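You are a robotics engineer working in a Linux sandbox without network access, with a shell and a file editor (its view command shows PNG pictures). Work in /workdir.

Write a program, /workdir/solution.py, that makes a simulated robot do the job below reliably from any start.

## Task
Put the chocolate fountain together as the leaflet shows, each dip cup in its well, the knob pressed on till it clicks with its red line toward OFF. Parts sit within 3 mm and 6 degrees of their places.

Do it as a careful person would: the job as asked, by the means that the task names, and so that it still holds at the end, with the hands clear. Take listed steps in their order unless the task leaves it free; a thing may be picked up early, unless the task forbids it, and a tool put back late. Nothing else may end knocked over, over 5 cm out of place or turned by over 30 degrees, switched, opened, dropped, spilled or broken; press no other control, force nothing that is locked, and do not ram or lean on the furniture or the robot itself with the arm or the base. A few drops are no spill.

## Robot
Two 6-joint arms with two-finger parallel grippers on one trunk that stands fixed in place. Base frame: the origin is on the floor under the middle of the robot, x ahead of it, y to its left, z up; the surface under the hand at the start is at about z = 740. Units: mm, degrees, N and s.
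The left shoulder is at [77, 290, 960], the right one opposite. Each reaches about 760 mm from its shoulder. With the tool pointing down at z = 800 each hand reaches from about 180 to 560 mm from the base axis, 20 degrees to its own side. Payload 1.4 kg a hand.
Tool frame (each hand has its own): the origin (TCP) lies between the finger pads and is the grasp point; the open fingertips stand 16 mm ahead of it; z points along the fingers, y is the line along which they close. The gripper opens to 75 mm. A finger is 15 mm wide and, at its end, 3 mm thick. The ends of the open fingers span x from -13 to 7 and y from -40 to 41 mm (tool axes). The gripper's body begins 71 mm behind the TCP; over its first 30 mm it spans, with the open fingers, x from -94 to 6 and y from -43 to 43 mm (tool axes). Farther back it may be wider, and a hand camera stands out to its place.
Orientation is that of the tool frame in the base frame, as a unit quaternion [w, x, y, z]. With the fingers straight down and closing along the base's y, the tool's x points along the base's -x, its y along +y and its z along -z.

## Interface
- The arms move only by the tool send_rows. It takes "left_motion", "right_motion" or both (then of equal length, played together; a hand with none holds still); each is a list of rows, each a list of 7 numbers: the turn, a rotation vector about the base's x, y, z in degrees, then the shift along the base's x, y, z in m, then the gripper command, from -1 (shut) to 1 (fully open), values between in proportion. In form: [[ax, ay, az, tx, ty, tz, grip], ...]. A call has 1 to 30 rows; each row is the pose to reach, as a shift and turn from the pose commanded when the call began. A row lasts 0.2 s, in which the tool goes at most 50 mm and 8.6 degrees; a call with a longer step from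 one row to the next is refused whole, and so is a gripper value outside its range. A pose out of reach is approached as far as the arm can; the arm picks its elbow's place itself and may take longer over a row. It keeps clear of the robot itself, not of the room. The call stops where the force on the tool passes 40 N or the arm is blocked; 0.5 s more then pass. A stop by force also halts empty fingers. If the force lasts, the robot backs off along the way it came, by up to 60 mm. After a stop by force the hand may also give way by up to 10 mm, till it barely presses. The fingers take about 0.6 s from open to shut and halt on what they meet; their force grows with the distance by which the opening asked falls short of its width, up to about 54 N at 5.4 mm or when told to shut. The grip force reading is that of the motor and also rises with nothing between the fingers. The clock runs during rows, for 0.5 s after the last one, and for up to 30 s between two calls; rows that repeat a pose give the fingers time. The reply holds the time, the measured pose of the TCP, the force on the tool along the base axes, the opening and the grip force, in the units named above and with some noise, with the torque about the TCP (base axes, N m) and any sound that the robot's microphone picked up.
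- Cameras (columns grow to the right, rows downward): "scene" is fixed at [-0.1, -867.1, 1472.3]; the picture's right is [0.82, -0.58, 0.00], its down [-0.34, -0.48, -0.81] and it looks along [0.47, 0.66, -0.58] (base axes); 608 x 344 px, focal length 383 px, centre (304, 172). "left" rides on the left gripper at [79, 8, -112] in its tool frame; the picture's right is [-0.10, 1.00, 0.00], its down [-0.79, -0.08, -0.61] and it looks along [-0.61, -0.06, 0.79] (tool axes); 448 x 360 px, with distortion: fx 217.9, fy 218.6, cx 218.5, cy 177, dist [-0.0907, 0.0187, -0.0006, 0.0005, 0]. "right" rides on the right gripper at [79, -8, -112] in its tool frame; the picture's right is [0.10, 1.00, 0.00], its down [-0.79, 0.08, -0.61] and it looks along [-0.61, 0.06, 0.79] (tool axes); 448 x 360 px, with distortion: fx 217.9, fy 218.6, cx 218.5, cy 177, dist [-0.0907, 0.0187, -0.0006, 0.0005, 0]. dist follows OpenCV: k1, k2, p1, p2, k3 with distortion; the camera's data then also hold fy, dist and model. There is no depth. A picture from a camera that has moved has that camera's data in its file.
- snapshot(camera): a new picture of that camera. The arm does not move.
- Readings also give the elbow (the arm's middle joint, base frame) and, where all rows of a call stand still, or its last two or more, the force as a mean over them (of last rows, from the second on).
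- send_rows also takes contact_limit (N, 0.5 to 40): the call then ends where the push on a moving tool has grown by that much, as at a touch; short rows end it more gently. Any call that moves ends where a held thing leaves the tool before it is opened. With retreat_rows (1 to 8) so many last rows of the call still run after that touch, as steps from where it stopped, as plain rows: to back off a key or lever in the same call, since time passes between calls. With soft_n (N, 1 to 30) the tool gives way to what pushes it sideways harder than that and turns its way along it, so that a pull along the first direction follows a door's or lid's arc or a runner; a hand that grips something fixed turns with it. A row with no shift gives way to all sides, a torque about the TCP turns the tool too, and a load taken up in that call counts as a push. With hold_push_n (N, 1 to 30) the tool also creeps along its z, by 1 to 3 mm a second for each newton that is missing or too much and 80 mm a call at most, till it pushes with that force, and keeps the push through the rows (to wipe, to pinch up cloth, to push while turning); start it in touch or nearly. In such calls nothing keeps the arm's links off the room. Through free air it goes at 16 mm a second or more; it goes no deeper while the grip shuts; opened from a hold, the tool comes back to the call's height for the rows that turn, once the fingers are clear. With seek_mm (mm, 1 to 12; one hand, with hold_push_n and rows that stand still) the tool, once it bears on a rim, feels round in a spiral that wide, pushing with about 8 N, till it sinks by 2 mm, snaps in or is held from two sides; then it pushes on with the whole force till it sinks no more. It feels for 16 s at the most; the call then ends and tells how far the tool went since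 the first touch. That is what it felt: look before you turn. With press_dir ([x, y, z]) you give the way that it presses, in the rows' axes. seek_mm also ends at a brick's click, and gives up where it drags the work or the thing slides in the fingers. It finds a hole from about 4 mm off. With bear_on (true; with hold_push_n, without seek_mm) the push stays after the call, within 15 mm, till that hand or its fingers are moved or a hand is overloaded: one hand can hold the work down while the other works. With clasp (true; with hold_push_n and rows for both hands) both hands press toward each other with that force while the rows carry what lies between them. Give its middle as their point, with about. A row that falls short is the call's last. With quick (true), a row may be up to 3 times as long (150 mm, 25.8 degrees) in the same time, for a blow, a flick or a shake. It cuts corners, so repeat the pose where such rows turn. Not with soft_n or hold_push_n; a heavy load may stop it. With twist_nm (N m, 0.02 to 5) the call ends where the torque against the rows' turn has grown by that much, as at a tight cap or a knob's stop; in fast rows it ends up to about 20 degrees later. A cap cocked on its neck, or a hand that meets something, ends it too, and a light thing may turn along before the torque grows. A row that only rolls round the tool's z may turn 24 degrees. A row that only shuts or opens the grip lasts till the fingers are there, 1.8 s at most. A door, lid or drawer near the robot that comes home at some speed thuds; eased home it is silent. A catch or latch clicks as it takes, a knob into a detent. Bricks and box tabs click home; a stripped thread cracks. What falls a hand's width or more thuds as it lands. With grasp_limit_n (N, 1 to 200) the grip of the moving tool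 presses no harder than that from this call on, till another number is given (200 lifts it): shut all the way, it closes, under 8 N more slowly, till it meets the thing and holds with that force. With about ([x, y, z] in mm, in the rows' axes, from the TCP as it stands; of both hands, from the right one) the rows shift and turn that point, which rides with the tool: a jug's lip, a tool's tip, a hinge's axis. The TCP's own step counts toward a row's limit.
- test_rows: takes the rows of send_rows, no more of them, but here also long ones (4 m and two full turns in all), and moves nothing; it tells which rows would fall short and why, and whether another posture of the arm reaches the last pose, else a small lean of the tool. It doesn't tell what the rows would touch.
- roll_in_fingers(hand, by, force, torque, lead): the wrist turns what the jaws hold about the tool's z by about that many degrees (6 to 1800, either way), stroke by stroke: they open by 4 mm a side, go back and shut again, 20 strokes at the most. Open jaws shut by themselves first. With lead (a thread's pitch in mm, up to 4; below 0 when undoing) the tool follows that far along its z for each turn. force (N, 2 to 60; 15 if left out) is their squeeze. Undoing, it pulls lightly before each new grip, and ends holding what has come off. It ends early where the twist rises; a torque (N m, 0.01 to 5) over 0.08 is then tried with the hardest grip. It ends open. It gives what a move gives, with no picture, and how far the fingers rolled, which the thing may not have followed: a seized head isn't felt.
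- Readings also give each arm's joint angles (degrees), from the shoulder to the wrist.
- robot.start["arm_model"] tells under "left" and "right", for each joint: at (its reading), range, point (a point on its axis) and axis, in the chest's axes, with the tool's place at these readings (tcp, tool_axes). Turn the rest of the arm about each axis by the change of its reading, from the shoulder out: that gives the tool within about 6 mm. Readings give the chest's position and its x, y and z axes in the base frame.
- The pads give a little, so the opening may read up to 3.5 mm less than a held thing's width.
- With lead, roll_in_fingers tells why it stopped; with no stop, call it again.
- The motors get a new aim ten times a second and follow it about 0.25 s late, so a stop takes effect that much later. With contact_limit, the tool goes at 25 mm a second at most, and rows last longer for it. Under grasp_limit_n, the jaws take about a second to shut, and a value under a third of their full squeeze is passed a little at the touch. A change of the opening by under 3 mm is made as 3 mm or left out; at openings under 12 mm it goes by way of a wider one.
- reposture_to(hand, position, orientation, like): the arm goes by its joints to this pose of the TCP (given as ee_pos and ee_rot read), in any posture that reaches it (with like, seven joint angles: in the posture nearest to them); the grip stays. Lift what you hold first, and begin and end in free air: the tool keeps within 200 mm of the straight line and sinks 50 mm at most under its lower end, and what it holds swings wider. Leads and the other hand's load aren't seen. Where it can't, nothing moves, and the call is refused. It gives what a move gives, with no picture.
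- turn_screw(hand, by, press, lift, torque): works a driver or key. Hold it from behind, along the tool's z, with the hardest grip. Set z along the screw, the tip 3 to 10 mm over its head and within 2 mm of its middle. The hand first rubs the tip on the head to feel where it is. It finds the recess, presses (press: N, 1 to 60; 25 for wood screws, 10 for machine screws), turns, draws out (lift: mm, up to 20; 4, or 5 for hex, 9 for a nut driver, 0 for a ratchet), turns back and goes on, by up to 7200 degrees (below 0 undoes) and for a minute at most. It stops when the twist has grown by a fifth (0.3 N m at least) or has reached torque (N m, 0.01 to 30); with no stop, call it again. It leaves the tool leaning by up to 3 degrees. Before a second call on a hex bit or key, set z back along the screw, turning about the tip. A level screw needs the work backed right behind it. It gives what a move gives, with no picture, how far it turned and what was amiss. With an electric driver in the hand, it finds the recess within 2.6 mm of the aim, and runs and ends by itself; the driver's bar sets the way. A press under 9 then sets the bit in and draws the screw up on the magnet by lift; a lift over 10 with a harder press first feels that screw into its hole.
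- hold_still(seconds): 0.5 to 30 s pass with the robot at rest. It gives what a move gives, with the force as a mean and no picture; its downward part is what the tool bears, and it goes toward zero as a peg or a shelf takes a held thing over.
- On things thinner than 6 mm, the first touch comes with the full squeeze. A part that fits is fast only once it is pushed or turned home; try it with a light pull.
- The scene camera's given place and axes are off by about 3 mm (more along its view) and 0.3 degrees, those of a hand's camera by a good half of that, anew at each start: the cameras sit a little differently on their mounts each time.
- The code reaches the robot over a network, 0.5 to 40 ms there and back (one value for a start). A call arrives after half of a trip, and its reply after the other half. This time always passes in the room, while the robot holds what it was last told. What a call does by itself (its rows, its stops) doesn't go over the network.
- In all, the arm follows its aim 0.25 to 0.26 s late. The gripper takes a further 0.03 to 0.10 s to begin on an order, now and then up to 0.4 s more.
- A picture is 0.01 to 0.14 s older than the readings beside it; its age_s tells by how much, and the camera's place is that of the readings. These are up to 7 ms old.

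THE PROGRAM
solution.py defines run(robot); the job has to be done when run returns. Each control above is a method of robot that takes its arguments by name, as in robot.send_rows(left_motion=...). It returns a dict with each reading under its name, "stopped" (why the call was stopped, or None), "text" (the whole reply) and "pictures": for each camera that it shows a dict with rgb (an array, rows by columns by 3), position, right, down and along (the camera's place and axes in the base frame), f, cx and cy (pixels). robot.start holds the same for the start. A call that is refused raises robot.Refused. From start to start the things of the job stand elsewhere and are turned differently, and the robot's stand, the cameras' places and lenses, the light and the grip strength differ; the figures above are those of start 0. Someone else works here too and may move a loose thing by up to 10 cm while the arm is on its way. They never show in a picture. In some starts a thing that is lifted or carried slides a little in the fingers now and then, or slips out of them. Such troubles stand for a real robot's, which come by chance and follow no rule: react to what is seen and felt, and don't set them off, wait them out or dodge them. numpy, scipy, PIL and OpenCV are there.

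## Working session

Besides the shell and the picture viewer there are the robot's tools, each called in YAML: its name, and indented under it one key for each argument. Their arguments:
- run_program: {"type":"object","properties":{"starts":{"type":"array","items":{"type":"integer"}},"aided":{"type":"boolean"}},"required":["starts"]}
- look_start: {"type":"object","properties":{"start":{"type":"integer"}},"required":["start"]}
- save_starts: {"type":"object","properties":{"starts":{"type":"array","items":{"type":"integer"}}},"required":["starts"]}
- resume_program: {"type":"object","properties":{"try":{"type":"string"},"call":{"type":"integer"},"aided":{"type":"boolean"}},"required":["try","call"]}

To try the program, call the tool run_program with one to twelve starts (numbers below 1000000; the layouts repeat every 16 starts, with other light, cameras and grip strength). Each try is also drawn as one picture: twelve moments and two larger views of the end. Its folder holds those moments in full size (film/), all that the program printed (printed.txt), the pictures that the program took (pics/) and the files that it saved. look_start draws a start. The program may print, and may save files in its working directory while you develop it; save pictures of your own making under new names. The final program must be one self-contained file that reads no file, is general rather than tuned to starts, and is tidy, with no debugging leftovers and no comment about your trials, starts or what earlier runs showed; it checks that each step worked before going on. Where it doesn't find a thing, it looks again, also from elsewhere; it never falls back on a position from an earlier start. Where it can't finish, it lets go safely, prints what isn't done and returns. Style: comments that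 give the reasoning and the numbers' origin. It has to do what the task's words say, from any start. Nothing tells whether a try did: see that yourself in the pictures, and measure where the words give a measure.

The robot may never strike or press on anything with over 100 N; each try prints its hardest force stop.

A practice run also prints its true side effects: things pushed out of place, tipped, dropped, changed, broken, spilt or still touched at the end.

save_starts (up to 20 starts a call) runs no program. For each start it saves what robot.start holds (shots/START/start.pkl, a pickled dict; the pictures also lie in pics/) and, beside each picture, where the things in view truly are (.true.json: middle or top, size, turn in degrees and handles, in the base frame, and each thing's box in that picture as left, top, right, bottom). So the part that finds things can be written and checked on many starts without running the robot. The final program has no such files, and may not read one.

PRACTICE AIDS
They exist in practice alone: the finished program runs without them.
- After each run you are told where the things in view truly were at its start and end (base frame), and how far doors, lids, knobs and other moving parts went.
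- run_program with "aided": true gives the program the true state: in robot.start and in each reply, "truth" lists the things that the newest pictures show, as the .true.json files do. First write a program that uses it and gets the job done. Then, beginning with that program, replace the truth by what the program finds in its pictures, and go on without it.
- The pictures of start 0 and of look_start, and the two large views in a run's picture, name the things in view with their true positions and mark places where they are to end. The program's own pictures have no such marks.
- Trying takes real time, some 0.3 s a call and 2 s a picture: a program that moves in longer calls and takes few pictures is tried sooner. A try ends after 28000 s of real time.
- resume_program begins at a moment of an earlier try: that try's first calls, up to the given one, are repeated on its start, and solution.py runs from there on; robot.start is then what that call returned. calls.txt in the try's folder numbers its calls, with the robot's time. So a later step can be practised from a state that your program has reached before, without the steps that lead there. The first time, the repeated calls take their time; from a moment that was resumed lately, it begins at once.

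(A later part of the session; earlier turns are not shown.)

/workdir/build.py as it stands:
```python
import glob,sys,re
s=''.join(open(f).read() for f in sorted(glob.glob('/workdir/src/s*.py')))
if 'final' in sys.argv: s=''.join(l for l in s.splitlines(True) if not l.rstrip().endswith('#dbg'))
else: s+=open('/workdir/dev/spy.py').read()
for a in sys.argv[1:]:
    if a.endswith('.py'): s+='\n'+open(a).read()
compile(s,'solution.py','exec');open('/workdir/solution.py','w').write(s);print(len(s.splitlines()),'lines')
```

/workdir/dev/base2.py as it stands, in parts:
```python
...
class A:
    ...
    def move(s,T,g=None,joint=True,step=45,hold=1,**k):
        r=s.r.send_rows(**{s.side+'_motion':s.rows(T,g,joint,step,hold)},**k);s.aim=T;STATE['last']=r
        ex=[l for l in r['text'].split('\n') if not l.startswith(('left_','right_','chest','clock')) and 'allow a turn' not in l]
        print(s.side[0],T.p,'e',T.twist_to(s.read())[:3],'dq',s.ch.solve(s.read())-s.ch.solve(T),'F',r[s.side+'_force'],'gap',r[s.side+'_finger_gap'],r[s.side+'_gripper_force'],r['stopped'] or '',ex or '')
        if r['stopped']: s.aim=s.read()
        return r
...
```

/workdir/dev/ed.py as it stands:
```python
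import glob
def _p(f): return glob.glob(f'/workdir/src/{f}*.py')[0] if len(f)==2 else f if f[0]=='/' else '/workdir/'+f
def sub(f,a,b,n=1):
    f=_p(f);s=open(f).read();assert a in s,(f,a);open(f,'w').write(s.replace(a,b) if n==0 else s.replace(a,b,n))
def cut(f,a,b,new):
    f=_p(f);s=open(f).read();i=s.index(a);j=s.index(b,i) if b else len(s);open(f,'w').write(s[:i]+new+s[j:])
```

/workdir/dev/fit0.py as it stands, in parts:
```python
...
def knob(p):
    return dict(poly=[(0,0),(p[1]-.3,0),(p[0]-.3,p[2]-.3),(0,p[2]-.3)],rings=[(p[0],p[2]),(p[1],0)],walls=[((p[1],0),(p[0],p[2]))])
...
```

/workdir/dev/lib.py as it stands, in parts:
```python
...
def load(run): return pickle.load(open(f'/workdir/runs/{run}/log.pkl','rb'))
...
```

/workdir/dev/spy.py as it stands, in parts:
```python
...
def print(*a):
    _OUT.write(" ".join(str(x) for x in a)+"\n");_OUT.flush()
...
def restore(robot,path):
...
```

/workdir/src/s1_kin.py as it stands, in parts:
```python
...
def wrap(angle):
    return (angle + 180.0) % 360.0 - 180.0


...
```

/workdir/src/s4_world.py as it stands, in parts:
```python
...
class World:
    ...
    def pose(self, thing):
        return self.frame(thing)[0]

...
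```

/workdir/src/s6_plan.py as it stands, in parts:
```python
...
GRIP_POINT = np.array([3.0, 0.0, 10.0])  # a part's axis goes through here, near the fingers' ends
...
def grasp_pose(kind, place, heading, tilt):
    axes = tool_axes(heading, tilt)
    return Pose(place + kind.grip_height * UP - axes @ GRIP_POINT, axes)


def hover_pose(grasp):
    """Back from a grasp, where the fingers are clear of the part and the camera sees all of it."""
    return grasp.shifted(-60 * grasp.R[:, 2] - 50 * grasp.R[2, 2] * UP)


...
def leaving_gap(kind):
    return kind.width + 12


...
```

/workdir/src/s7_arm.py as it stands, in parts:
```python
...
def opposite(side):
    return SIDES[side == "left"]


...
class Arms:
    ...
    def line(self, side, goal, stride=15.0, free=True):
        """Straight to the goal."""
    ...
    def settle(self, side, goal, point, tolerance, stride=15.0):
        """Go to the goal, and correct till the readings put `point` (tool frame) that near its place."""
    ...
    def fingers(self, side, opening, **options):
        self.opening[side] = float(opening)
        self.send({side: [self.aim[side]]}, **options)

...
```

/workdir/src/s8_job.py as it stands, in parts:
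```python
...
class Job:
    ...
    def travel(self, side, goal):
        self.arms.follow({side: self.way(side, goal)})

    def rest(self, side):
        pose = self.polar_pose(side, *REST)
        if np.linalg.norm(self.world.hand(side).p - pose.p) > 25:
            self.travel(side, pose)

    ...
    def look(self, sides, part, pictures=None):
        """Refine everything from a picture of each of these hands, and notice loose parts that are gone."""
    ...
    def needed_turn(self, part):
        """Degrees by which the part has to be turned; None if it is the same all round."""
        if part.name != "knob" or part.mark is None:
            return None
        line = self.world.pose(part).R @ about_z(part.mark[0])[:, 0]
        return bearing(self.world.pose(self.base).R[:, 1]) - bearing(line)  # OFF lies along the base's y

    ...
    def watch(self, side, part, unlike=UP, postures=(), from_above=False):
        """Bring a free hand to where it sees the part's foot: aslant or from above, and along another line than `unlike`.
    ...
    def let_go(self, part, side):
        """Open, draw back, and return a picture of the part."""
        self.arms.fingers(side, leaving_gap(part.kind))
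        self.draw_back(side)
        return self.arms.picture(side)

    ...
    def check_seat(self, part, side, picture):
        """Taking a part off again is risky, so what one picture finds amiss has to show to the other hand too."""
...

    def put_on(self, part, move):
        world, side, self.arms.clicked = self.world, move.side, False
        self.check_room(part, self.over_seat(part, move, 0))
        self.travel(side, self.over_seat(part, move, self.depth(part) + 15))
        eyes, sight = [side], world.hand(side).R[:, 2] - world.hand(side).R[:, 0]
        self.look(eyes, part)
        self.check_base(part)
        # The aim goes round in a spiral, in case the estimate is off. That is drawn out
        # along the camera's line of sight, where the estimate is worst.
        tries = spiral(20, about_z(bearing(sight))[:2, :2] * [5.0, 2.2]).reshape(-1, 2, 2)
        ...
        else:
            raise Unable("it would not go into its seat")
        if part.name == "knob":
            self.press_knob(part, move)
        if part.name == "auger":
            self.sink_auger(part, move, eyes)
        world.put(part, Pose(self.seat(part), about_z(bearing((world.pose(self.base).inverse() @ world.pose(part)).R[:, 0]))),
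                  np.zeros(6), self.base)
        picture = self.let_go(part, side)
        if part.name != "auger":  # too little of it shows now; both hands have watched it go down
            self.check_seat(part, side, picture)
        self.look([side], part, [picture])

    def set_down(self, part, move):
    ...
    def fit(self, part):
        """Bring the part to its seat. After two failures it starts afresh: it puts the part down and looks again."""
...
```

View /workdir/v/a.png

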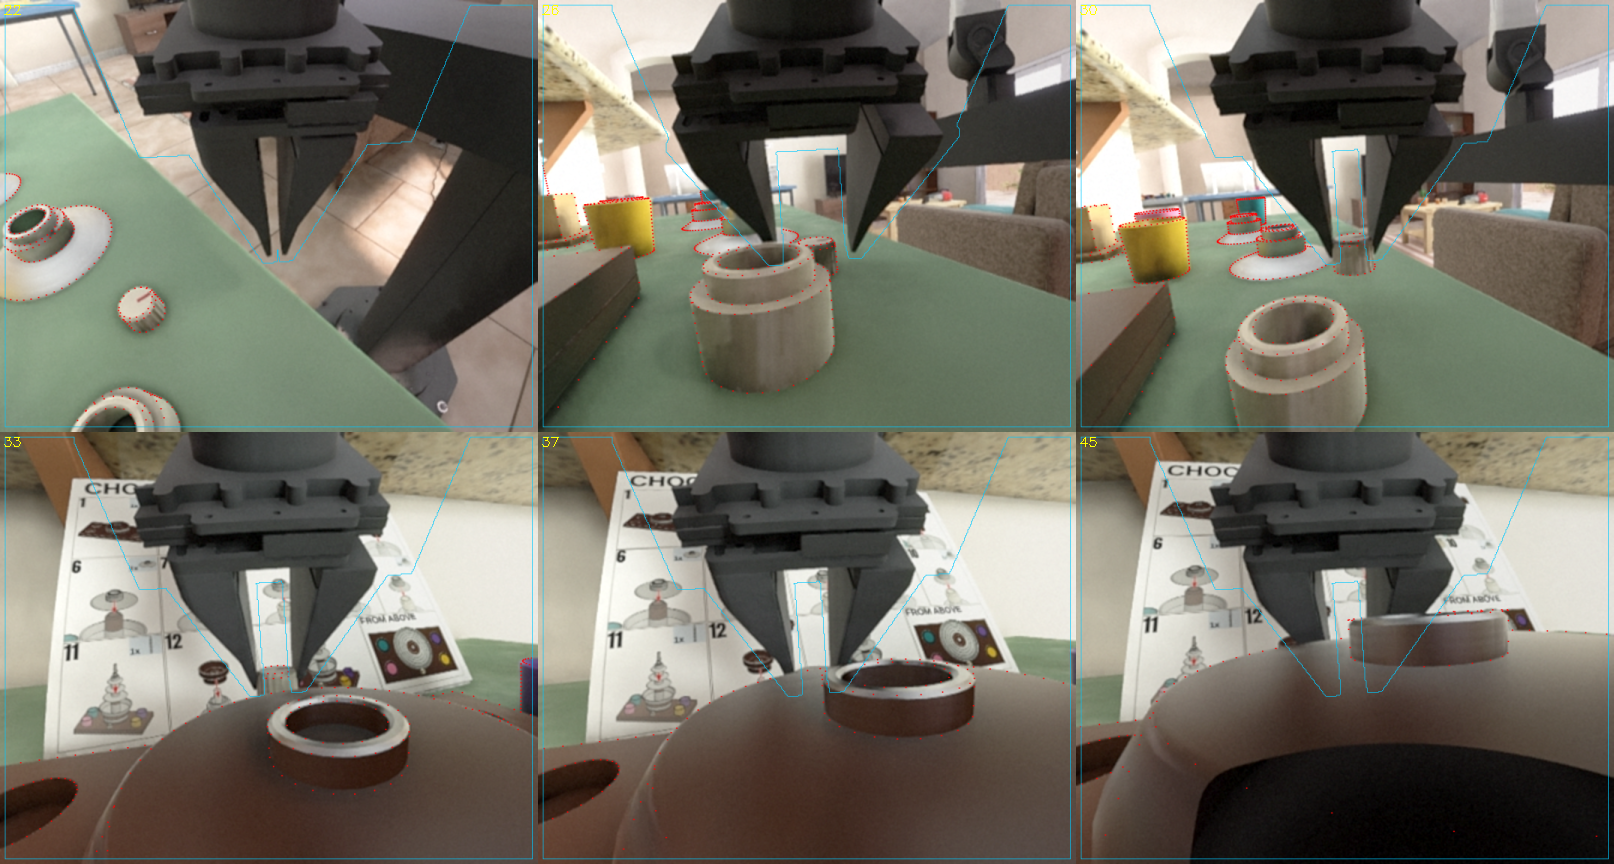

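```bash
cd /workdir/dev; cat > /tmp/e3.py <<'EOF'
from ed import *
sub('s8','''    def put_on(self, part, move):
''','''    def true_up(self, knob, move):
        """Check the red line: pressing and letting go turn the knob by a few degrees. If so, turn it back on its shaft."""
        arms, world, side = self.arms, self.world, move.side
        for count in range(4):
            for eye in (side, opposite(side)):
                if knob.mark is None or knob.mark[1] > 1.3:
                    self.watch(eye, knob, from_above=True)
                    self.look([eye], knob)
            needed = wrap(self.needed_turn(knob) or 0.0)
            print("  true", round(needed, 1), knob.mark)  #dbg
            if abs(needed) < 3 or count == 3:
                break
            self.rest(opposite(side))
            before, after = (grasp_pose(knob.kind, world.pose(knob).p, move.leave_heading + share * needed, move.tilt) for share in (-0.5, 0.5))
            arms.opening[side] = leaving_gap(knob.kind)
            self.travel(side, hover_pose(before))
            self.look([side], knob)
            for _ in range(2):
                arms.settle(side, before, GRIP_POINT, 1.5)
                self.look([side], knob)
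            arms.fingers(side, 0.0)
            arms.line(side, after, free=False)
            self.look([side], knob)  #dbg
            knob.mark = None
            self.look([side], knob, [self.let_go(knob, side)])

    def put_on(self, part, move):
''')
sub('s8','''        picture = self.let_go(part, side)
        if part.name != "auger":  # too little of it shows now; both hands have watched it go down
            self.check_seat(part, side, picture)
        self.look([side], part, [picture])
''','''        picture, part.mark = self.let_go(part, side), None
        if part.name != "auger":  # too little of it shows now; both hands have watched it go down
            self.check_seat(part, side, picture)
        self.look([side], part, [picture])
        if part.name == "knob":
            self.true_up(part, move)
''')
EOF
PYTHONPATH=. python3 /tmp/e3.py
cat > e13.py <<'EOF'
def _find(robot):
    import glob
    p=np.array(robot.start['left_ee_pos'])
    def far(f):
        L=pickle.load(open(f,'rb'))
        return np.linalg.norm(np.array([c for c in L[:20] if 'left_ee_pos' in c[2]][-1][2]['left_ee_pos'])-p) if len(L)>100 else 1e9
    return os.path.dirname(min(glob.glob('/workdir/runs/03[5-7]_start*/calls.pkl'),key=far))
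def _run(robot):
    d=_find(robot);print(d)
    job=restore(robot,d+'/ck0.pkl')
    job.fit(job.parts[0])
EOF
cd ..; python3 build.py dev/e13.py
```

```text
2181 lines
```

resume_program:
  try: "037_start38"
  call: 19
  aided: true

```text
start 38: the program ran to its end; ended at 100 s after 38 calls; force stops 0; side effects: none; picture: runs/039_start38/film.png
truly, at the start (base frame, mm): fountain base middle [563.0, -4.0, 777.0], turned 91.0 degrees; fountain basin middle [493.0, 361.0, 769.0], turned 122.0 degrees; long tower sleeve middle [490.0, 210.0, 762.0], turned -94.0 degrees; large fountain tier middle [680.0, 279.0, 756.0], turned -180.0 degrees; short tower sleeve middle [424.0, 181.0, 755.0], turned 13.0 degrees; medium fountain tier middle [420.0, -258.0, 756.0], turned -90.0 degrees; short tower sleeve middle [424.0, -98.0, 755.0], turned 85.0 degrees; small fountain tier middle [461.0, -388.0, 756.0], turned -179.0 degrees; fountain auger middle [651.0, -392.0, 864.0], turned -88.0 degrees; fountain crown middle [349.0, 159.0, 753.0], turned -107.0 degrees; pink dip cup middle [561.0, -387.0, 763.0], turned -82.0 degrees; teal dip cup middle [456.0, -505.0, 763.0], turned -2.0 degrees; yellow dip cup middle [522.0, -267.0, 763.0], turned -126.0 degrees; purple dip cup middle [618.0, -229.0, 763.0], turned 104.0 degrees; control knob middle [389.0, -154.0, 749.0], turned -4.0 degrees; auger holder middle [651.0, -392.0, 770.0], turned -88.0 degrees
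truly, at the end (base frame, mm): fountain base middle [563.0, -4.0, 777.0], turned 91.0 degrees; fountain basin middle [493.0, 361.0, 769.0], turned 122.0 degrees; long tower sleeve middle [490.0, 210.0, 762.0], turned -94.0 degrees; large fountain tier middle [680.0, 279.0, 756.0], turned -180.0 degrees; short tower sleeve middle [424.0, 181.0, 755.0], turned 13.0 degrees; medium fountain tier middle [420.0, -258.0, 756.0], turned -90.0 degrees; short tower sleeve middle [424.0, -98.0, 755.0], turned 85.0 degrees; small fountain tier middle [461.0, -388.0, 756.0], turned -179.0 degrees; fountain auger middle [651.0, -392.0, 864.0], turned -88.0 degrees; fountain crown middle [349.0, 159.0, 753.0], turned -107.0 degrees; pink dip cup middle [561.0, -387.0, 763.0], turned -82.0 degrees; teal dip cup middle [456.0, -505.0, 763.0], turned -2.0 degrees; yellow dip cup middle [522.0, -267.0, 763.0], turned -126.0 degrees; purple dip cup middle [618.0, -229.0, 763.0], turned 104.0 degrees; control knob middle [629.0, -2.0, 775.0], turned 93.0 degrees; fountain leaflet middle [795.0, -45.0, 873.0], turned -85.0 degrees
```

```bash
cd /workdir; grep -v "jump?\|JUMP\|stroke" runs/039_start38/out.txt | sed -E 's/nudge \[[^]]*\]//' | cut -c1-200 | sed -n '/down/,$p'
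```

```text
  down [1.4 0.4 1.8] [3.1, -2.5, 0.5]
  press 8 [-0.   1.5 -1.8] [1.1, -0.1, 6.1]
  press 14 [-2.4  2.8 -4.6] [2.2, -1.1, 12.7]
  [29] {'heard': 'snap'}
  press 20 [-5.2  3.5 -9.7] [2.4, -1.1, 17.3]
  #31 l0.70 base 0.70 rest [-0.8  0.3  0.1] | knob 0.00/0  seat [-1.2  0.2  0.3] lean 2.0 | err [-1.1  0.9  0.5] tilt 0 yaw 2 est -0.2 
  check 0.81 [-1.   0.1  3. ] 2.5
  #34 l0.85 base 0.84 rest [-0.3 -0.5 -0. ] | knob 0.00/0  seat [ 0. -0.  0.] lean 0.0 | err [-0.2  0.8  0.2] tilt 0 yaw 2 
  line [107.6  -1.8   0.1] 0.4 0.49
  watch 58 [510.2  17.5 854.2] [ 0.6 -0.6 -0.5] [0. 0. 1.]
  #36 l0.87 base 0.88 rest [0.1 0.1 0.2] | knob 0.67/32  seat [-0.2  0.2  0.2] lean 0.0 | err [-0.4  1.   0.4] tilt 0 yaw 2 
  line [177.6  -0.1  -0.1] 0.85 0.5
  mark 177.6 +- 3.4 to base 1.4
  watch 66 [ 607.  -114.7  854.3] [ 0.6  0.6 -0.5] [0. 0. 1.]
  #38 r0.82 base 0.83 rest [-0.  -0.1 -0. ] | knob 0.76/31  seat [-0.2  0.1  0.3] lean 0.1 | err [-0.4  1.   0.5] tilt 0 yaw 2 est 1.4 
  line [179.4   0.7  -0. ] 0.9 0.48
  mark 179.4 +- 3.9 to base 3.3
  true -2.2 (np.float64(178.38624033710707), np.float64(2.560927647127524))
```

```bash
cd /workdir; python3 build.py dev/e13.py; sed -i 's/if abs(needed) < 3 or count == 3:/needed=needed-6*(count==0)\n            if abs(needed) < 3 or count == 3:/' solution.py
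```

```text
2181 lines
```

resume_program:
  try: "037_start38"
  call: 19
  aided: true

```text
start 38: the program ran to its end; ended at 153 s after 71 calls; force stops 0; side effects: none; picture: runs/040_start38/film.png
truly, at the start (base frame, mm): fountain base middle [563.0, -4.0, 777.0], turned 91.0 degrees; fountain basin middle [493.0, 361.0, 769.0], turned 122.0 degrees; long tower sleeve middle [490.0, 210.0, 762.0], turned -94.0 degrees; large fountain tier middle [680.0, 279.0, 756.0], turned -180.0 degrees; short tower sleeve middle [424.0, 181.0, 755.0], turned 13.0 degrees; medium fountain tier middle [420.0, -258.0, 756.0], turned -90.0 degrees; short tower sleeve middle [424.0, -98.0, 755.0], turned 85.0 degrees; small fountain tier middle [461.0, -388.0, 756.0], turned -179.0 degrees; fountain auger middle [651.0, -392.0, 864.0], turned -88.0 degrees; fountain crown middle [349.0, 159.0, 753.0], turned -107.0 degrees; pink dip cup middle [561.0, -387.0, 763.0], turned -82.0 degrees; teal dip cup middle [456.0, -505.0, 763.0], turned -2.0 degrees; yellow dip cup middle [522.0, -267.0, 763.0], turned -126.0 degrees; purple dip cup middle [618.0, -229.0, 763.0], turned 104.0 degrees; control knob middle [389.0, -154.0, 749.0], turned -4.0 degrees; auger holder middle [651.0, -392.0, 770.0], turned -88.0 degrees
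truly, at the end (base frame, mm): fountain base middle [563.0, -4.0, 777.0], turned 91.0 degrees; fountain basin middle [493.0, 361.0, 769.0], turned 122.0 degrees; long tower sleeve middle [490.0, 210.0, 762.0], turned -94.0 degrees; large fountain tier middle [680.0, 279.0, 756.0], turned -180.0 degrees; short tower sleeve middle [424.0, 181.0, 755.0], turned 13.0 degrees; medium fountain tier middle [420.0, -258.0, 756.0], turned -90.0 degrees; short tower sleeve middle [424.0, -98.0, 755.0], turned 85.0 degrees; small fountain tier middle [461.0, -388.0, 756.0], turned -179.0 degrees; fountain auger middle [651.0, -392.0, 864.0], turned -88.0 degrees; fountain crown middle [349.0, 159.0, 753.0], turned -107.0 degrees; pink dip cup middle [561.0, -387.0, 763.0], turned -82.0 degrees; teal dip cup middle [456.0, -505.0, 763.0], turned -2.0 degrees; yellow dip cup middle [522.0, -267.0, 763.0], turned -126.0 degrees; purple dip cup middle [618.0, -229.0, 763.0], turned 104.0 degrees; control knob middle [629.0, -2.0, 775.0], turned 91.0 degrees; fountain leaflet middle [795.0, -45.0, 873.0], turned -85.0 degrees
```

```bash
cd /workdir; grep -v "jump?\|JUMP\|stroke" runs/040_start38/out.txt | sed -E 's/nudge \[[^]]*\]//' | cut -c1-200 | sed -n '/down/,$p'
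```

```text
  down [1.3 0.3 1.4] [7.2, -3.8, -1.8]
  press 8 [-0.3  1.8 -2.2] [-1.9, 1.3, 6.6]
  press 14 [-2.   3.9 -5.1] [5.5, -3.3, 11.9]
  [28] {'heard': 'snap'}
  press 20 [ -5.2   3.6 -10. ] [5.9, -3.4, 16.7]
  #30 l0.59 base 0.59 rest [ 0.1 -0.7 -0.3] | knob 0.00/0  seat [-1.4 -0.6 -0.1] lean 1.3 | err [-1.4  0.2  0.1] tilt 0 yaw 3 est -0.1 
  check 0.73 [-0.7 -0.1  3.6] 2.4
  #33 l0.87 base 0.86 rest [-0.1 -0.3 -0.2] | knob 0.50/7  seat [-0.1  0.   0.1] lean 0.0 | err [-0.3  0.9  0.3] tilt 0 yaw 3 
  line [147.8   8.4   4.5] 0.4 0.51
  watch 58 [510.8  17.7 854.2] [ 0.6 -0.6 -0.5] [0. 0. 1.]
  #35 l0.87 base 0.90 rest [-0.6 -0.7  0.2] | knob 0.68/33  seat [-0.2  0.1  0.2] lean 0.0 | err [-0.4  1.   0.4] tilt 0 yaw 3 
  line [181.7  -0.1   0.3] 0.88 0.5
  mark 181.7 +- 3.4 to base 6.3
  watch 66 [ 607.6 -114.3  854.3] [ 0.6  0.6 -0.5] [0. 0. 1.]
  #37 r0.81 base 0.82 rest [-0.  -0.1  0. ] | knob 0.87/31  seat [-0.2 -0.   0.4] lean 0.1 | err [-0.4  0.8  0.6] tilt 0 yaw 3 est 6.3 
  line [178.9   0.4  -0.1] 0.92 0.48
  mark 178.9 +- 3.9 to base 3.5
  true -5.1 (np.float64(180.52442156112423), np.float64(2.5553618701021503))
  #40 l0.86 base 0.85 rest [-0.4 -0.3 -0.4] | knob 0.49/8  seat [-0.2 -0.   0.4] lean 0.1 | err [-0.4  0.8  0.6] tilt 0 yaw 3 est 5.1 
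  line [195.6   0.4   4.4] 0.46 0.53
  settle 1 [-1.   0.4  1.2] [ 0.1 -0.2 -0.1]
  #42 l0.80 base 0.80 rest [ 1.3 -2.3 -2.2] | knob 0.00/0  seat [-0.2 -0.   0.4] lean 0.1 | err [-0.4  0.8  0.6] tilt 0 yaw 3 est 5.1 
  settle 1 [-0.5 -0.1  0.9] [ 0.3  0.2 -0.2]
  #44 l0.89 base 0.89 rest [ 1.3 -2.2 -2.1] | knob 0.00/0  seat [-0.2 -0.   0.4] lean 0.1 | err [-0.4  0.8  0.6] tilt 0 yaw 3 est 5.1 
  #47 l0.72 base 0.71 rest [ 2.1 -2.1 -0.9] | knob 0.00/0  seat [-0.2 -0.   0.4] lean 0.1 | err [-0.4  0.8  0.6] tilt 0 yaw -7 est 5.1 
  #50 l0.83 base 0.84 rest [ 0.5  0.2 -0. ] | knob 0.80/8  seat [-0.2 -0.   0.4] lean 0.1 | err [-0.4  0.8  0.6] tilt 0 yaw -7 
  line [144.5   2.6   4.4] 0.41 0.51
  watch 58 [510.9  17.8 854.6] [ 0.6 -0.6 -0.5] [0. 0. 1.]
  #52 l0.89 base 0.90 rest [-0.1 -0.7  0.5] | knob 0.78/32  seat [-0.2  0.   0.4] lean 0.1 | err [-0.4  0.8  0.6] tilt 0 yaw -7 
  line [169.6   0.2   0.3] 0.89 0.5
  mark 169.6 +- 3.4 to base -5.9
  watch 66 [ 607.6 -114.2  854.6] [ 0.6  0.6 -0.5] [0. 0. 1.]
  #54 r0.82 base 0.84 rest [-0.   0.1  0.1] | knob 0.75/31  seat [-0.2 -0.1  0.5] lean 0.1 | err [-0.3  0.8  0.7] tilt 0 yaw -7 est -5.9 
  line [167.2   0.2  -0.1] 0.9 0.48
  mark 167.2 +- 3.9 to base -8.2
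  true 6.9 (np.float64(168.5632950935404), np.float64(2.557999308017535))
  #57 l0.88 base 0.88 rest [-0.1  0.1 -0. ] | knob 0.50/9  seat [-0.2 -0.1  0.5] lean 0.1 | err [-0.3  0.8  0.7] tilt 0 yaw -7 est -6.9 
  line [159.  -0.   2.] 0.46 0.53
  settle 1 [ 0.6 -0.3  1.2] [ 0.2  0.  -0. ]
  #59 l0.73 base 0.72 rest [-0.  -2.9 -1.5] | knob 0.00/0  seat [-0.2 -0.1  0.5] lean 0.1 | err [-0.3  0.8  0.7] tilt 0 yaw -7 est -6.9 
  settle 1 [ 0.2 -0.2  1.1] [ 0.2  0.2 -0.3]
  #61 l0.75 base 0.75 rest [ 1.6 -2.4 -0.9] | knob 0.00/0  seat [-0.2 -0.1  0.5] lean 0.1 | err [-0.3  0.8  0.7] tilt 0 yaw -7 est -6.9 
  #64 l0.77 base 0.77 rest [ 1.3 -1.5 -0.7] | knob 0.00/0  seat [-0.2 -0.1  0.5] lean 0.1 | err [-0.4 -0.2  0.7] tilt 0 yaw 0 est -6.9 
  #67 l0.88 base 0.89 rest [ 0.4 -0.   0.4] | knob 0.31/6  seat [-0.2 -0.1  0.5] lean 0.1 | err [-0.3  0.8  0.7] tilt 0 yaw 0 
  line [163.2   0.7   5. ] 0.41 0.51
  watch 58 [510.9  17.8 854.7] [ 0.6 -0.6 -0.5] [0. 0. 1.]
  #69 l0.89 base 0.90 rest [ 0.2 -0.1  0.1] | knob 0.84/32  seat [-0.2 -0.   0.5] lean 0.1 | err [-0.3  0.8  0.7] tilt 0 yaw 0 
  line [178.6  -0.    0.7] 0.87 0.5
  mark 178.6 +- 3.4 to base 3.2
  watch 66 [ 607.5 -114.1  854.7] [ 0.6  0.6 -0.5] [0. 0. 1.]
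  #71 r0.83 base 0.88 rest [ 0.  -0.1  0.2] | knob 0.67/31  seat [-0.1 -0.   0.5] lean 0.1 | err [-0.3  0.8  0.7] tilt 0 yaw 0 est 3.2 
  line [174.4   0.2  -0. ] 0.88 0.48
  mark 174.4 +- 3.9 to base -1.1
  true -1.4 (np.float64(176.79384053801186), np.float64(2.5724925575492827))
```

```bash
cd /workdir/dev; cat > /tmp/e4.py <<'EOF'
from ed import *
cut('s8','    def true_up(self, knob, move):','    def put_on(self, part, move):','''    def turn_knob(self, knob, move, angle):
        """Take hold of the seated knob again, and turn it on its shaft."""
        arms, side = self.arms, move.side
        before, after = (grasp_pose(knob.kind, self.world.pose(knob).p, move.leave_heading + share * angle, move.tilt)
                         for share in (-0.5, 0.5))
        self.rest(opposite(side))
        arms.opening[side] = leaving_gap(knob.kind)
        self.travel(side, hover_pose(before))
        for _ in range(2):
            self.look([side], knob)
            arms.settle(side, before, GRIP_POINT, 1.5)
        arms.fingers(side, 0.0)
        try:
            arms.line(side, after, free=False)
        finally:
            knob.mark = None
            self.look([side], knob, [self.let_go(knob, side)])

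    def true_up(self, knob, move):
        """Pressing and letting go turn the knob a little. Read its line anew, and correct what is over half the 6 degrees allowed."""
        for _ in range(3):
            for side in (move.side, opposite(move.side)):
                if knob.mark is None or knob.mark[1] > 1.5:
                    self.watch(side, knob, from_above=True)
                    self.look([side], knob)
            needed = wrap(self.needed_turn(knob) or 0.0)
            print("  true", round(needed, 1), knob.mark)  #dbg
            if abs(needed) < 3:
                break
            self.turn_knob(knob, move, needed)

''')
EOF
PYTHONPATH=. python3 /tmp/e4.py; cat ed.py; grep -n "def put_on" ../src/s8_job.py; cd ..; cat src/s1_kin.py; sed -n 1,94p src/s2_shapes.py; cat src/s3_picture.py
```

```text
import glob
def _p(f): return glob.glob(f'/workdir/src/{f}*.py')[0] if len(f)==2 else f if f[0]=='/' else '/workdir/'+f
def sub(f,a,b,n=1):
    f=_p(f);s=open(f).read();assert a in s,(f,a);open(f,'w').write(s.replace(a,b) if n==0 else s.replace(a,b,n))
def cut(f,a,b,new):
    f=_p(f);s=open(f).read();i=s.index(a);j=s.index(b,i) if b else len(s);open(f,'w').write(s[:i]+new+s[j:])
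574:    def put_on(self, part, move):
import collections
import functools
import itertools

import cv2
import numpy as np
from numpy.lib.stride_tricks import sliding_window_view
from scipy.optimize import minimize
from scipy.spatial.distance import cdist
from scipy.spatial.transform import Rotation

TABLE_Z = 740.0
UP = np.array([0.0, 0.0, 1.0])
SIDES = ("left", "right")


# ---------------------------------------------------------------- geometry

def turn(vector):
    """Rotation matrix of a rotation vector in degrees."""
    return cv2.Rodrigues(np.radians(np.asarray(vector, float)))[0]


def turn_vector(matrix):
    return Rotation.from_matrix(matrix).as_rotvec(degrees=True)


def about_z(angle):
    return turn([0.0, 0.0, angle])


def wrap(angle):
    return (angle + 180.0) % 360.0 - 180.0


def bearing(vector):
    return float(np.degrees(np.arctan2(vector[1], vector[0])))


def unit(vectors):
    return vectors / (np.linalg.norm(vectors, axis=-1, keepdims=True) + 1e-12)


class Pose:
    """A frame: origin p in mm, axes as the columns of R."""

    def __init__(self, p, R=None):
        self.p = np.array(p, float)
        self.R = np.eye(3) if R is None else np.array(R, float)

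    def __matmul__(self, other):
        return Pose(self.p + self.R @ other.p, self.R @ other.R)

    def inverse(self):
        return Pose(-self.R.T @ self.p, self.R.T)

    def to_world(self, points):
        return np.asarray(points, float) @ self.R.T + self.p

    def to_local(self, points):
        return (np.asarray(points, float) - self.p) @ self.R

    def shifted(self, shift):
        return Pose(self.p + shift, self.R)

    def twisted(self, twist):
        """Shifted by twist[:3] and turned by twist[3:] about its own origin."""
        return Pose(self.p + twist[:3], turn(twist[3:]) @ self.R)

    def twist_to(self, other):
        return np.r_[other.p - self.p, turn_vector(other.R @ self.R.T)]

    def nudged(self, twist):
        """Like twisted, for a twist given in this frame's own axes."""
        return self @ Pose(twist[:3], turn(twist[3:]))

    def leverage(self):
        """Maps a small nudge of this frame to a twist about the base's origin."""
        arm = np.radians(np.cross(self.p, self.R.T).T)
        return np.block([[self.R, arm], [np.zeros((3, 3)), self.R]])

    def lean(self):
        return float(np.degrees(np.arccos(np.clip(self.R[2, 2], -1.0, 1.0))))


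def tool_axes(heading, tilt):
    """Jaws level, fingers tilted from straight down toward the heading."""
    return about_z(heading) @ turn([0.0, -tilt, 0.0]) @ np.diag([-1.0, 1.0, -1.0])


# -------------------------------------------------------------- kinematics

class Chain:
    """One arm's kinematics. Lengths and joint ranges are those of arm_model.

    The angles are: heading of the arm's plane, shoulder, elbow and wrist
    pitch (as the robot reads them), side swing and roll of the wrist.
    """

    SHOULDER, UPPER, FORE, WRIST, HAND, TCP_OFFSET = 20.0, 264.0, 252.3, 73.9, 166.4, 44.0
    STRAIGHT = 13.76  # elbow reading at which upper arm and forearm are in line
    LOW = np.array([-140.0, -88.0, 8.0, -88.0, -88.0, -118.0])
    HIGH = np.array([140.0, 118.0, 175.0, 88.0, 88.0, 118.0])

    def __init__(self, foot):
        self.foot = np.array(foot, float)

    def frames(self, q, errors=None):
        """The foot's frame, the frame after each joint, and the TCP's pose.

        errors holds a nudge for each of the first seven.
        """
        steps = ((self.foot, [0, 0, 0]),
                 ([0, 0, 0], [0, 0, q[0]]),
                 ([self.SHOULDER, 0, 0], [0, q[1] - 90.0, 0]),
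                 ([self.UPPER, 0, 0], [0, q[2] - self.STRAIGHT, 0]),
                 ([self.FORE, 0, 0], [0, q[3] + self.STRAIGHT, 0]),
                 ([self.WRIST, 0, 0], [0, 0, q[4]]),
                 ([0, 0, 0], [q[5], 0, 0]))
        frame, frames = Pose([0, 0, 0]), []
        for link, (shift, rotation) in enumerate(steps):
            frame = frame @ Pose(shift, turn(rotation))
            if errors is not None:
                frame = frame.nudged(errors[link])
            frames.append(frame)
        tool = Pose([self.HAND, 0, -self.TCP_OFFSET], [[0, 0, 1], [0, 1, 0], [-1, 0, 0]])
        return frames + [frame @ tool]

    def pose(self, q):
        return self.frames(q)[-1]

    def solve(self, pose):
        """Elbow-up joint angles for a TCP pose. The farther it is out of reach, the more the elbow is overbent."""
        wrist = pose.to_world([-self.TCP_OFFSET, 0.0, -self.HAND]) - self.foot
        heading = bearing(wrist)
        axes = about_z(-heading) @ pose.R
        pitch = np.degrees(np.arctan2(-axes[2, 2], axes[0, 2]))
        swing = np.degrees(np.arcsin(np.clip(axes[1, 2], -1.0, 1.0)))
        jaws = about_z(-swing) @ turn([0.0, -pitch, 0.0]) @ axes[:, 1]
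        roll = np.degrees(np.arctan2(jaws[2], jaws[1]))
        out = np.hypot(*wrist[:2]) - self.SHOULDER - self.WRIST * np.cos(np.radians(pitch))
        rise = wrist[2] + self.WRIST * np.sin(np.radians(pitch))
        cosine = (out**2 + rise**2 - self.UPPER**2 - self.FORE**2) / (2 * self.UPPER * self.FORE)
        bend = np.arccos(max(cosine, -1.0)) if cosine < 1.0 else -np.arccosh(cosine)
        lift = np.arctan2(rise, out) + np.arctan2(self.FORE * np.sin(bend),
                                                  self.UPPER + self.FORE * np.cos(bend))
        shoulder, elbow = 90.0 - np.degrees(lift), np.degrees(bend) + self.STRAIGHT
        return np.array([heading, shoulder, elbow, pitch + 90.0 - shoulder - elbow, swing, roll])

    def slack(self, q):
        """How much farther out (mm) the wrist can go."""
        return (self.UPPER + self.FORE) * (1 - np.cos(np.radians(max(q[2] - self.STRAIGHT, 0.0) / 2)))

    def eased(self, q):
        """These angles, or if the elbow is nearly straight, those for a few mm less of reach.

        Below a reading of 30 degrees the hand gets no farther, and may even fall back.
        """
        return q + max(0.0, 30.0 - q[2]) * np.array([0.0, -0.49, 1.0, -0.51, 0.0, 0.0])

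    def margin(self, q):
        """Degrees left to the nearest joint limit."""
        return float(np.minimum(q - self.LOW, self.HIGH - q).min())


# ------------------------------------------------------------------ shapes

class Lathe:
    """A solid of revolution about z.

    Its section is a run of (radius, height, shows) corners that goes up the
    inside and down the outside; a corner that shows is seen as a ring.
    """

    def __init__(self, corners, place=(0, 0, 0)):
        corners = np.array(corners, float)
        self.pose = Pose(place)
        self.corners, self.rings = corners[:, :2], corners[corners[:, 2] > 0, :2]
        self.start, self.end = self.corners[:-1], self.corners[1:].copy()
        self.end[self.end[:, 1] == self.start[:, 1], 1] -= 0.01  # a flat face is a very flat cone
        self.slope = (self.end[:, 0] - self.start[:, 0]) / (self.end[:, 1] - self.start[:, 1])
        self.low = np.minimum(self.start[:, 1], self.end[:, 1])
        self.high = np.maximum(self.start[:, 1], self.end[:, 1])
        self.bound = np.hypot(*self.corners.T).max()

    def edges(self, eye):
        """Points on the rings and on the outline seen from eye, and the step from each to the next."""
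        lines = []
        for radius, height in self.rings:
            angles = np.linspace(0, 2 * np.pi, int(np.clip(1.6 * radius, 16, 56)), endpoint=False)
            out = np.c_[np.cos(angles), np.sin(angles), 0 * angles] * radius
            lines.append((out + height * UP, np.cross(UP, out) * angles[1]))
        for start, end, slope in zip(self.start, self.end, self.slope):
            grazing = (start[0] + slope * (eye[2] - start[1])) / np.hypot(*eye[:2])
            if start[1] - end[1] > 4 and abs(grazing) < 0.95:
                for angle in np.arctan2(eye[1], eye[0]) + np.arccos(grazing) * np.array([1, -1]):
                    axes = np.array([[np.cos(angle), np.sin(angle), 0], UP])
                    lines.append(line_points(start @ axes, end @ axes, 3.0))
        return lines

    def hides(self, points, rays):
        """Whether the ray from each point meets the solid (a quadratic for each cone)."""
        radius = self.start[:, 0] + self.slope * (points[:, 2:] - self.start[:, 1])
        growth = self.slope * rays[:, 2:]
        a = (rays[:, :2]**2).sum(1, keepdims=True) - growth**2 + 1e-12
        b = (points[:, :2] * rays[:, :2]).sum(1, keepdims=True) - radius * growth
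        square = b**2 - a * ((points[:, :2]**2).sum(1, keepdims=True) - radius**2)
        way = (-b + np.sqrt(np.abs(square)) * np.array([1, -1])[:, None, None]) / a
        height = points[:, 2:] + way * rays[:, 2:]
        return ((square > 0) & (way > 2.0) & (height >= self.low) & (height <= self.high)).any((0, 2))

    def distance(self, points):
        """Each point's distance from the surface; below 0 within its outside."""
        offsets = np.c_[np.hypot(points[:, 0], points[:, 1]), points[:, 2]][:, None] - self.start
        sides = self.end - self.start
        shares = (offsets[..., 0] * sides[:, 0] + offsets[..., 1] * sides[:, 1]) / (sides**2).sum(1)
        gaps = np.hypot(*(offsets - shares.clip(0, 1)[..., None] * sides).T).min(0, initial=np.inf)
        within = ((points[:, 2:] > self.low) & (points[:, 2:] < self.high)
                  & (offsets[..., 0] < self.slope * offsets[..., 1])).any(1)
        return np.where(within, -gaps, gaps)


class Block:
    """A box that stands on the origin of its frame."""

    def __init__(self, size, pose=None):
        self.size = np.array(size, float)
        self.pose = (pose or Pose([0, 0, 0])) @ Pose(UP * self.size / 2)
        self.bound = np.linalg.norm(self.size) / 2

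    def edges(self, eye):
        corners = np.array(list(itertools.product((-0.5, 0.5), repeat=3))) * self.size
        return [line_points(a, b, 10.0) for a, b in itertools.combinations(corners, 2)
                if (a != b).sum() == 1 and np.linalg.norm(a - b) > 20]

    def hides(self, points, rays):
        ways = (self.size / 2 * np.array([1, -1])[:, None, None] - points) / (rays + 1e-12)
        return ways.max(0).min(1) > np.maximum(ways.min(0).max(1), 0.0) + 1.0

    def distance(self, points):
        beyond = np.abs(points) - self.size / 2
        return np.linalg.norm(beyond.clip(0), axis=1) + beyond.max(1).clip(None, 0)


class Balls:
    """Balls (x, y, z and radius) that are only to be kept clear of."""

    def __init__(self, balls):
        self.pose = Pose(balls[:, :3].mean(0))
        self.centres, self.radii = balls[:, :3] - self.pose.p, balls[:, 3]
        self.bound = (np.linalg.norm(self.centres, axis=1) + self.radii).max()

    def edges(self, eye):
        return []

    def hides(self, points, rays):
        return np.zeros(len(points), bool)


# ---------------------------------------------------------------- pictures

# Logarithms of red/green, blue/green and brightness, less those of the table top, which takes
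# out the light and each camera's cast: mean and spread, as sampled on the things themselves.
COLOURS = {"table": ((0.0, 0.0, -0.05), (0.05, 0.05, 0.35)),
           "pale": ((0.19, 0.13, 0.1), (0.06, 0.07, 0.5)),
           "dark": ((0.5, -0.01, -1.0), (0.12, 0.09, 0.4)),
           "wood": ((0.36, -0.18, 0.0), (0.06, 0.07, 0.3)),
           "teal": ((-0.8, 0.23, -0.7), (0.25, 0.07, 0.6)),
           "pink": ((0.76, 0.45, -0.2), (0.18, 0.09, 0.6)),
           "purple": ((0.47, 0.87, -0.7), (0.1, 0.16, 0.6)),
           "yellow": ((0.39, -1.05, -0.5), (0.1, 0.25, 0.6))}
LABELS = {colour: label for label, colour in enumerate(COLOURS)}
TABLE, UNSEEN = LABELS["table"], -1


def camera_pose(data):
    axes = np.array([data["right"], data["down"], data["along"]], float).T
    return Pose(data["position"], Rotation.from_matrix(axes).as_matrix())


class Picture:
    """A hand camera's picture, with the joint angles at which it was taken."""

    def __init__(self, data, side, q, gap, mount):
        self.side, self.q, self.rgb = side, q, data["rgb"]
        self.focal = np.array([data["f"], data.get("fy", data["f"])])
        self.centre = np.array([data["cx"], data["cy"]]) - 0.5  # pixel middles are whole numbers here
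        self.lens = data.get("dist", np.zeros(5))
        self.tone = cv2.GaussianBlur(self.rgb.astype(np.float32), (0, 0), 0.7)
        self.free = np.zeros(self.rgb.shape[:2], np.uint8)  # 1 where it shows neither its border nor a gripper
        self.free[4:-4, 4:-4] = 1
        self.blank_hand(mount, gap)
        logs = np.log(cv2.GaussianBlur(self.rgb.astype(np.float32), (0, 0), 0.8) + 10)
        self.hue = logs @ np.array([[1, 0, 1 / 3], [-1, -1, 1 / 3], [0, 1, 1 / 3]], np.float32)
        self.labels = None

    def label(self, table_hue):
        """Give each pixel its likeliest colour, against the table's around it: a lamp may tint a part of the table."""
        hue = (self.hue - table_hue).astype(np.float32)
        for _ in range(2):
            warmth, paleness = hue[..., 0] - hue[..., 1], hue[..., 0] + hue[..., 1]
            weights = (self.free * np.exp(-(warmth / 0.25)**2 - (paleness / 0.12)**2))[..., None]
            sums = cv2.GaussianBlur(np.dstack([weights * hue[..., :2], weights])[::4, ::4], (0, 0), 5.0)
            hue[..., :2] -= cv2.resize(sums[..., :2] / (sums[..., 2:] + 0.05), self.free.shape[::-1])
        costs = [(((hue - mean) / spread)**2 + 2 * np.log(spread)).sum(-1)
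                 for mean, spread in np.array(list(COLOURS.values()), np.float32)]
        self.labels = np.where(self.free, np.argmin(costs, axis=0), UNSEEN).astype(np.int8)

    def labels_at(self, camera, points):
        return lookup(self.labels, self.project(camera, points))

    def project(self, camera, points):
        x, y, z = np.moveaxis(camera.to_local(points), -1, 0)
        z = np.maximum(z, np.hypot(x, y) / 2.5 + 1e-6)  # what lies beside or behind lands outside the picture
        x, y = x / z, y / z
        k1, k2, p1, p2, k3 = self.lens
        square = x * x + y * y
        gain = 1 + square * (k1 + square * (k2 + square * k3)) + 2 * (p2 * x + p1 * y)
        return np.stack([(x * gain + square * p2) * self.focal[0] + self.centre[0],
                         (y * gain + square * p1) * self.focal[1] + self.centre[1]], -1)

    def blank_hand(self, camera, gap):
        """Mark what a gripper covers as unseen. `camera` is this picture's, in that gripper's tool frame."""
        cover = np.zeros_like(self.free)
        rail = np.array(list(itertools.product((7, -94), (-45, 45), (-60, -100))))
        for corners in (finger_points(gap, 1), finger_points(gap, -1), rail):
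            if camera.to_local(corners)[:, 2].max() > 0:
                cv2.fillConvexPoly(cover, cv2.convexHull(np.round(self.project(camera, corners)).astype(np.int32)), 1)
        self.free[cv2.dilate(cover, np.ones((7, 7), np.uint8)) > 0] = 0

    def shows(self, pixels):
        return lookup(self.free, pixels) > 0

    def find_edges(self, pixels, normals, reach):
        """How far along each normal the nearest clear edge lies, and how clear it is (0 to 1)."""
        offsets = np.arange(-np.ceil(reach.max()) - 1, np.ceil(reach.max()) + 1.1, 0.25)
        across = (pixels[:, None] + normals[:, None] * offsets[:, None]).astype(np.float32)
        along = (normals[:, None, ::-1] * [-1, 1]).astype(np.float32)
        profile = sum(cv2.remap(self.tone, across + step * along, None, cv2.INTER_CUBIC,
                                borderMode=cv2.BORDER_REPLICATE) for step in (-1, 0, 1)) / 3
        profile /= profile.mean(1, keepdims=True) / 2 + 60  # the offset keeps the grain of dark areas from counting
        slope = np.linalg.norm(profile[:, 4:] - profile[:, :-4], axis=-1)
        before, here, after, offsets = slope[:, :-2], slope[:, 1:-1], slope[:, 2:], offsets[3:-3]
        peaks = here * ((here >= before) & (here > after) & (np.abs(offsets) <= reach[:, None]))
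        best = np.arange(len(pixels)), (peaks * np.exp(-1.4 * (offsets / reach[:, None])**2)).argmax(1)
        bend = np.minimum(before[best] - 2 * here[best] + after[best], -1e-9)
        between = np.clip(0.5 * (before[best] - after[best]) / bend, -1, 1)
        return offsets[best[1]] + 0.25 * between, np.clip((peaks[best] - 0.025) / 0.1, 0, 1)

    def grain(self):
        """The direction across the edges at each pixel, as a complex number of twice that angle; 0 where it is plain."""
        tone = np.log(self.tone + 30)
        slope = cv2.Sobel(tone, -1, 1, 0) + 1j * cv2.Sobel(tone, -1, 0, 1)
        grain = self.free * (slope**2).sum(-1) / ((np.abs(slope)**2).sum(-1) + 0.1)
        return np.dstack([grain.real, grain.imag]).astype(np.float32)

    def find_outline(self, colour, pixels, normals, reach):
        """Like find_edges, but only for a thing's outline against the table, which can be told from far off."""
        outward = np.where(((pixels - pixels.mean(0)) * normals).sum(1) < 0, -1.0, 1.0)[:, None]
        normals, offsets = normals * outward, np.arange(-24.0, 25.0)
        outermost = (pixels @ normals.T).max(0) - (pixels * normals).sum(1) < 1.0
        labels = lookup(self.labels, pixels[:, None] + normals[:, None] * offsets[:, None])
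        inside, outside = (sliding_window_view(labels == LABELS[name], 4, axis=1).mean(2) for name in (colour, "table"))
        steps, offsets = inside[:, :-5] * outside[:, 5:], offsets[4:-4]
        best = np.arange(len(pixels)), (steps * np.exp(-0.2 * (offsets / reach[:, None])**2)
                                        * (np.abs(offsets) <= reach[:, None])).argmax(1)
        return offsets[best[1]] * outward[:, 0], (steps[best] > 0.5) * outermost


def lookup(image, pixels):
    """The image's values at these pixels; outside it, those of its border."""
    index = (pixels + 0.5).astype(np.int32)
    return image[index[..., 1].clip(0, image.shape[0] - 1), index[..., 0].clip(0, image.shape[1] - 1)]
```

```bash
cd /workdir; python3 build.py; cp -r src /workdir/src_bak_1500
```

```text
2174 lines
```

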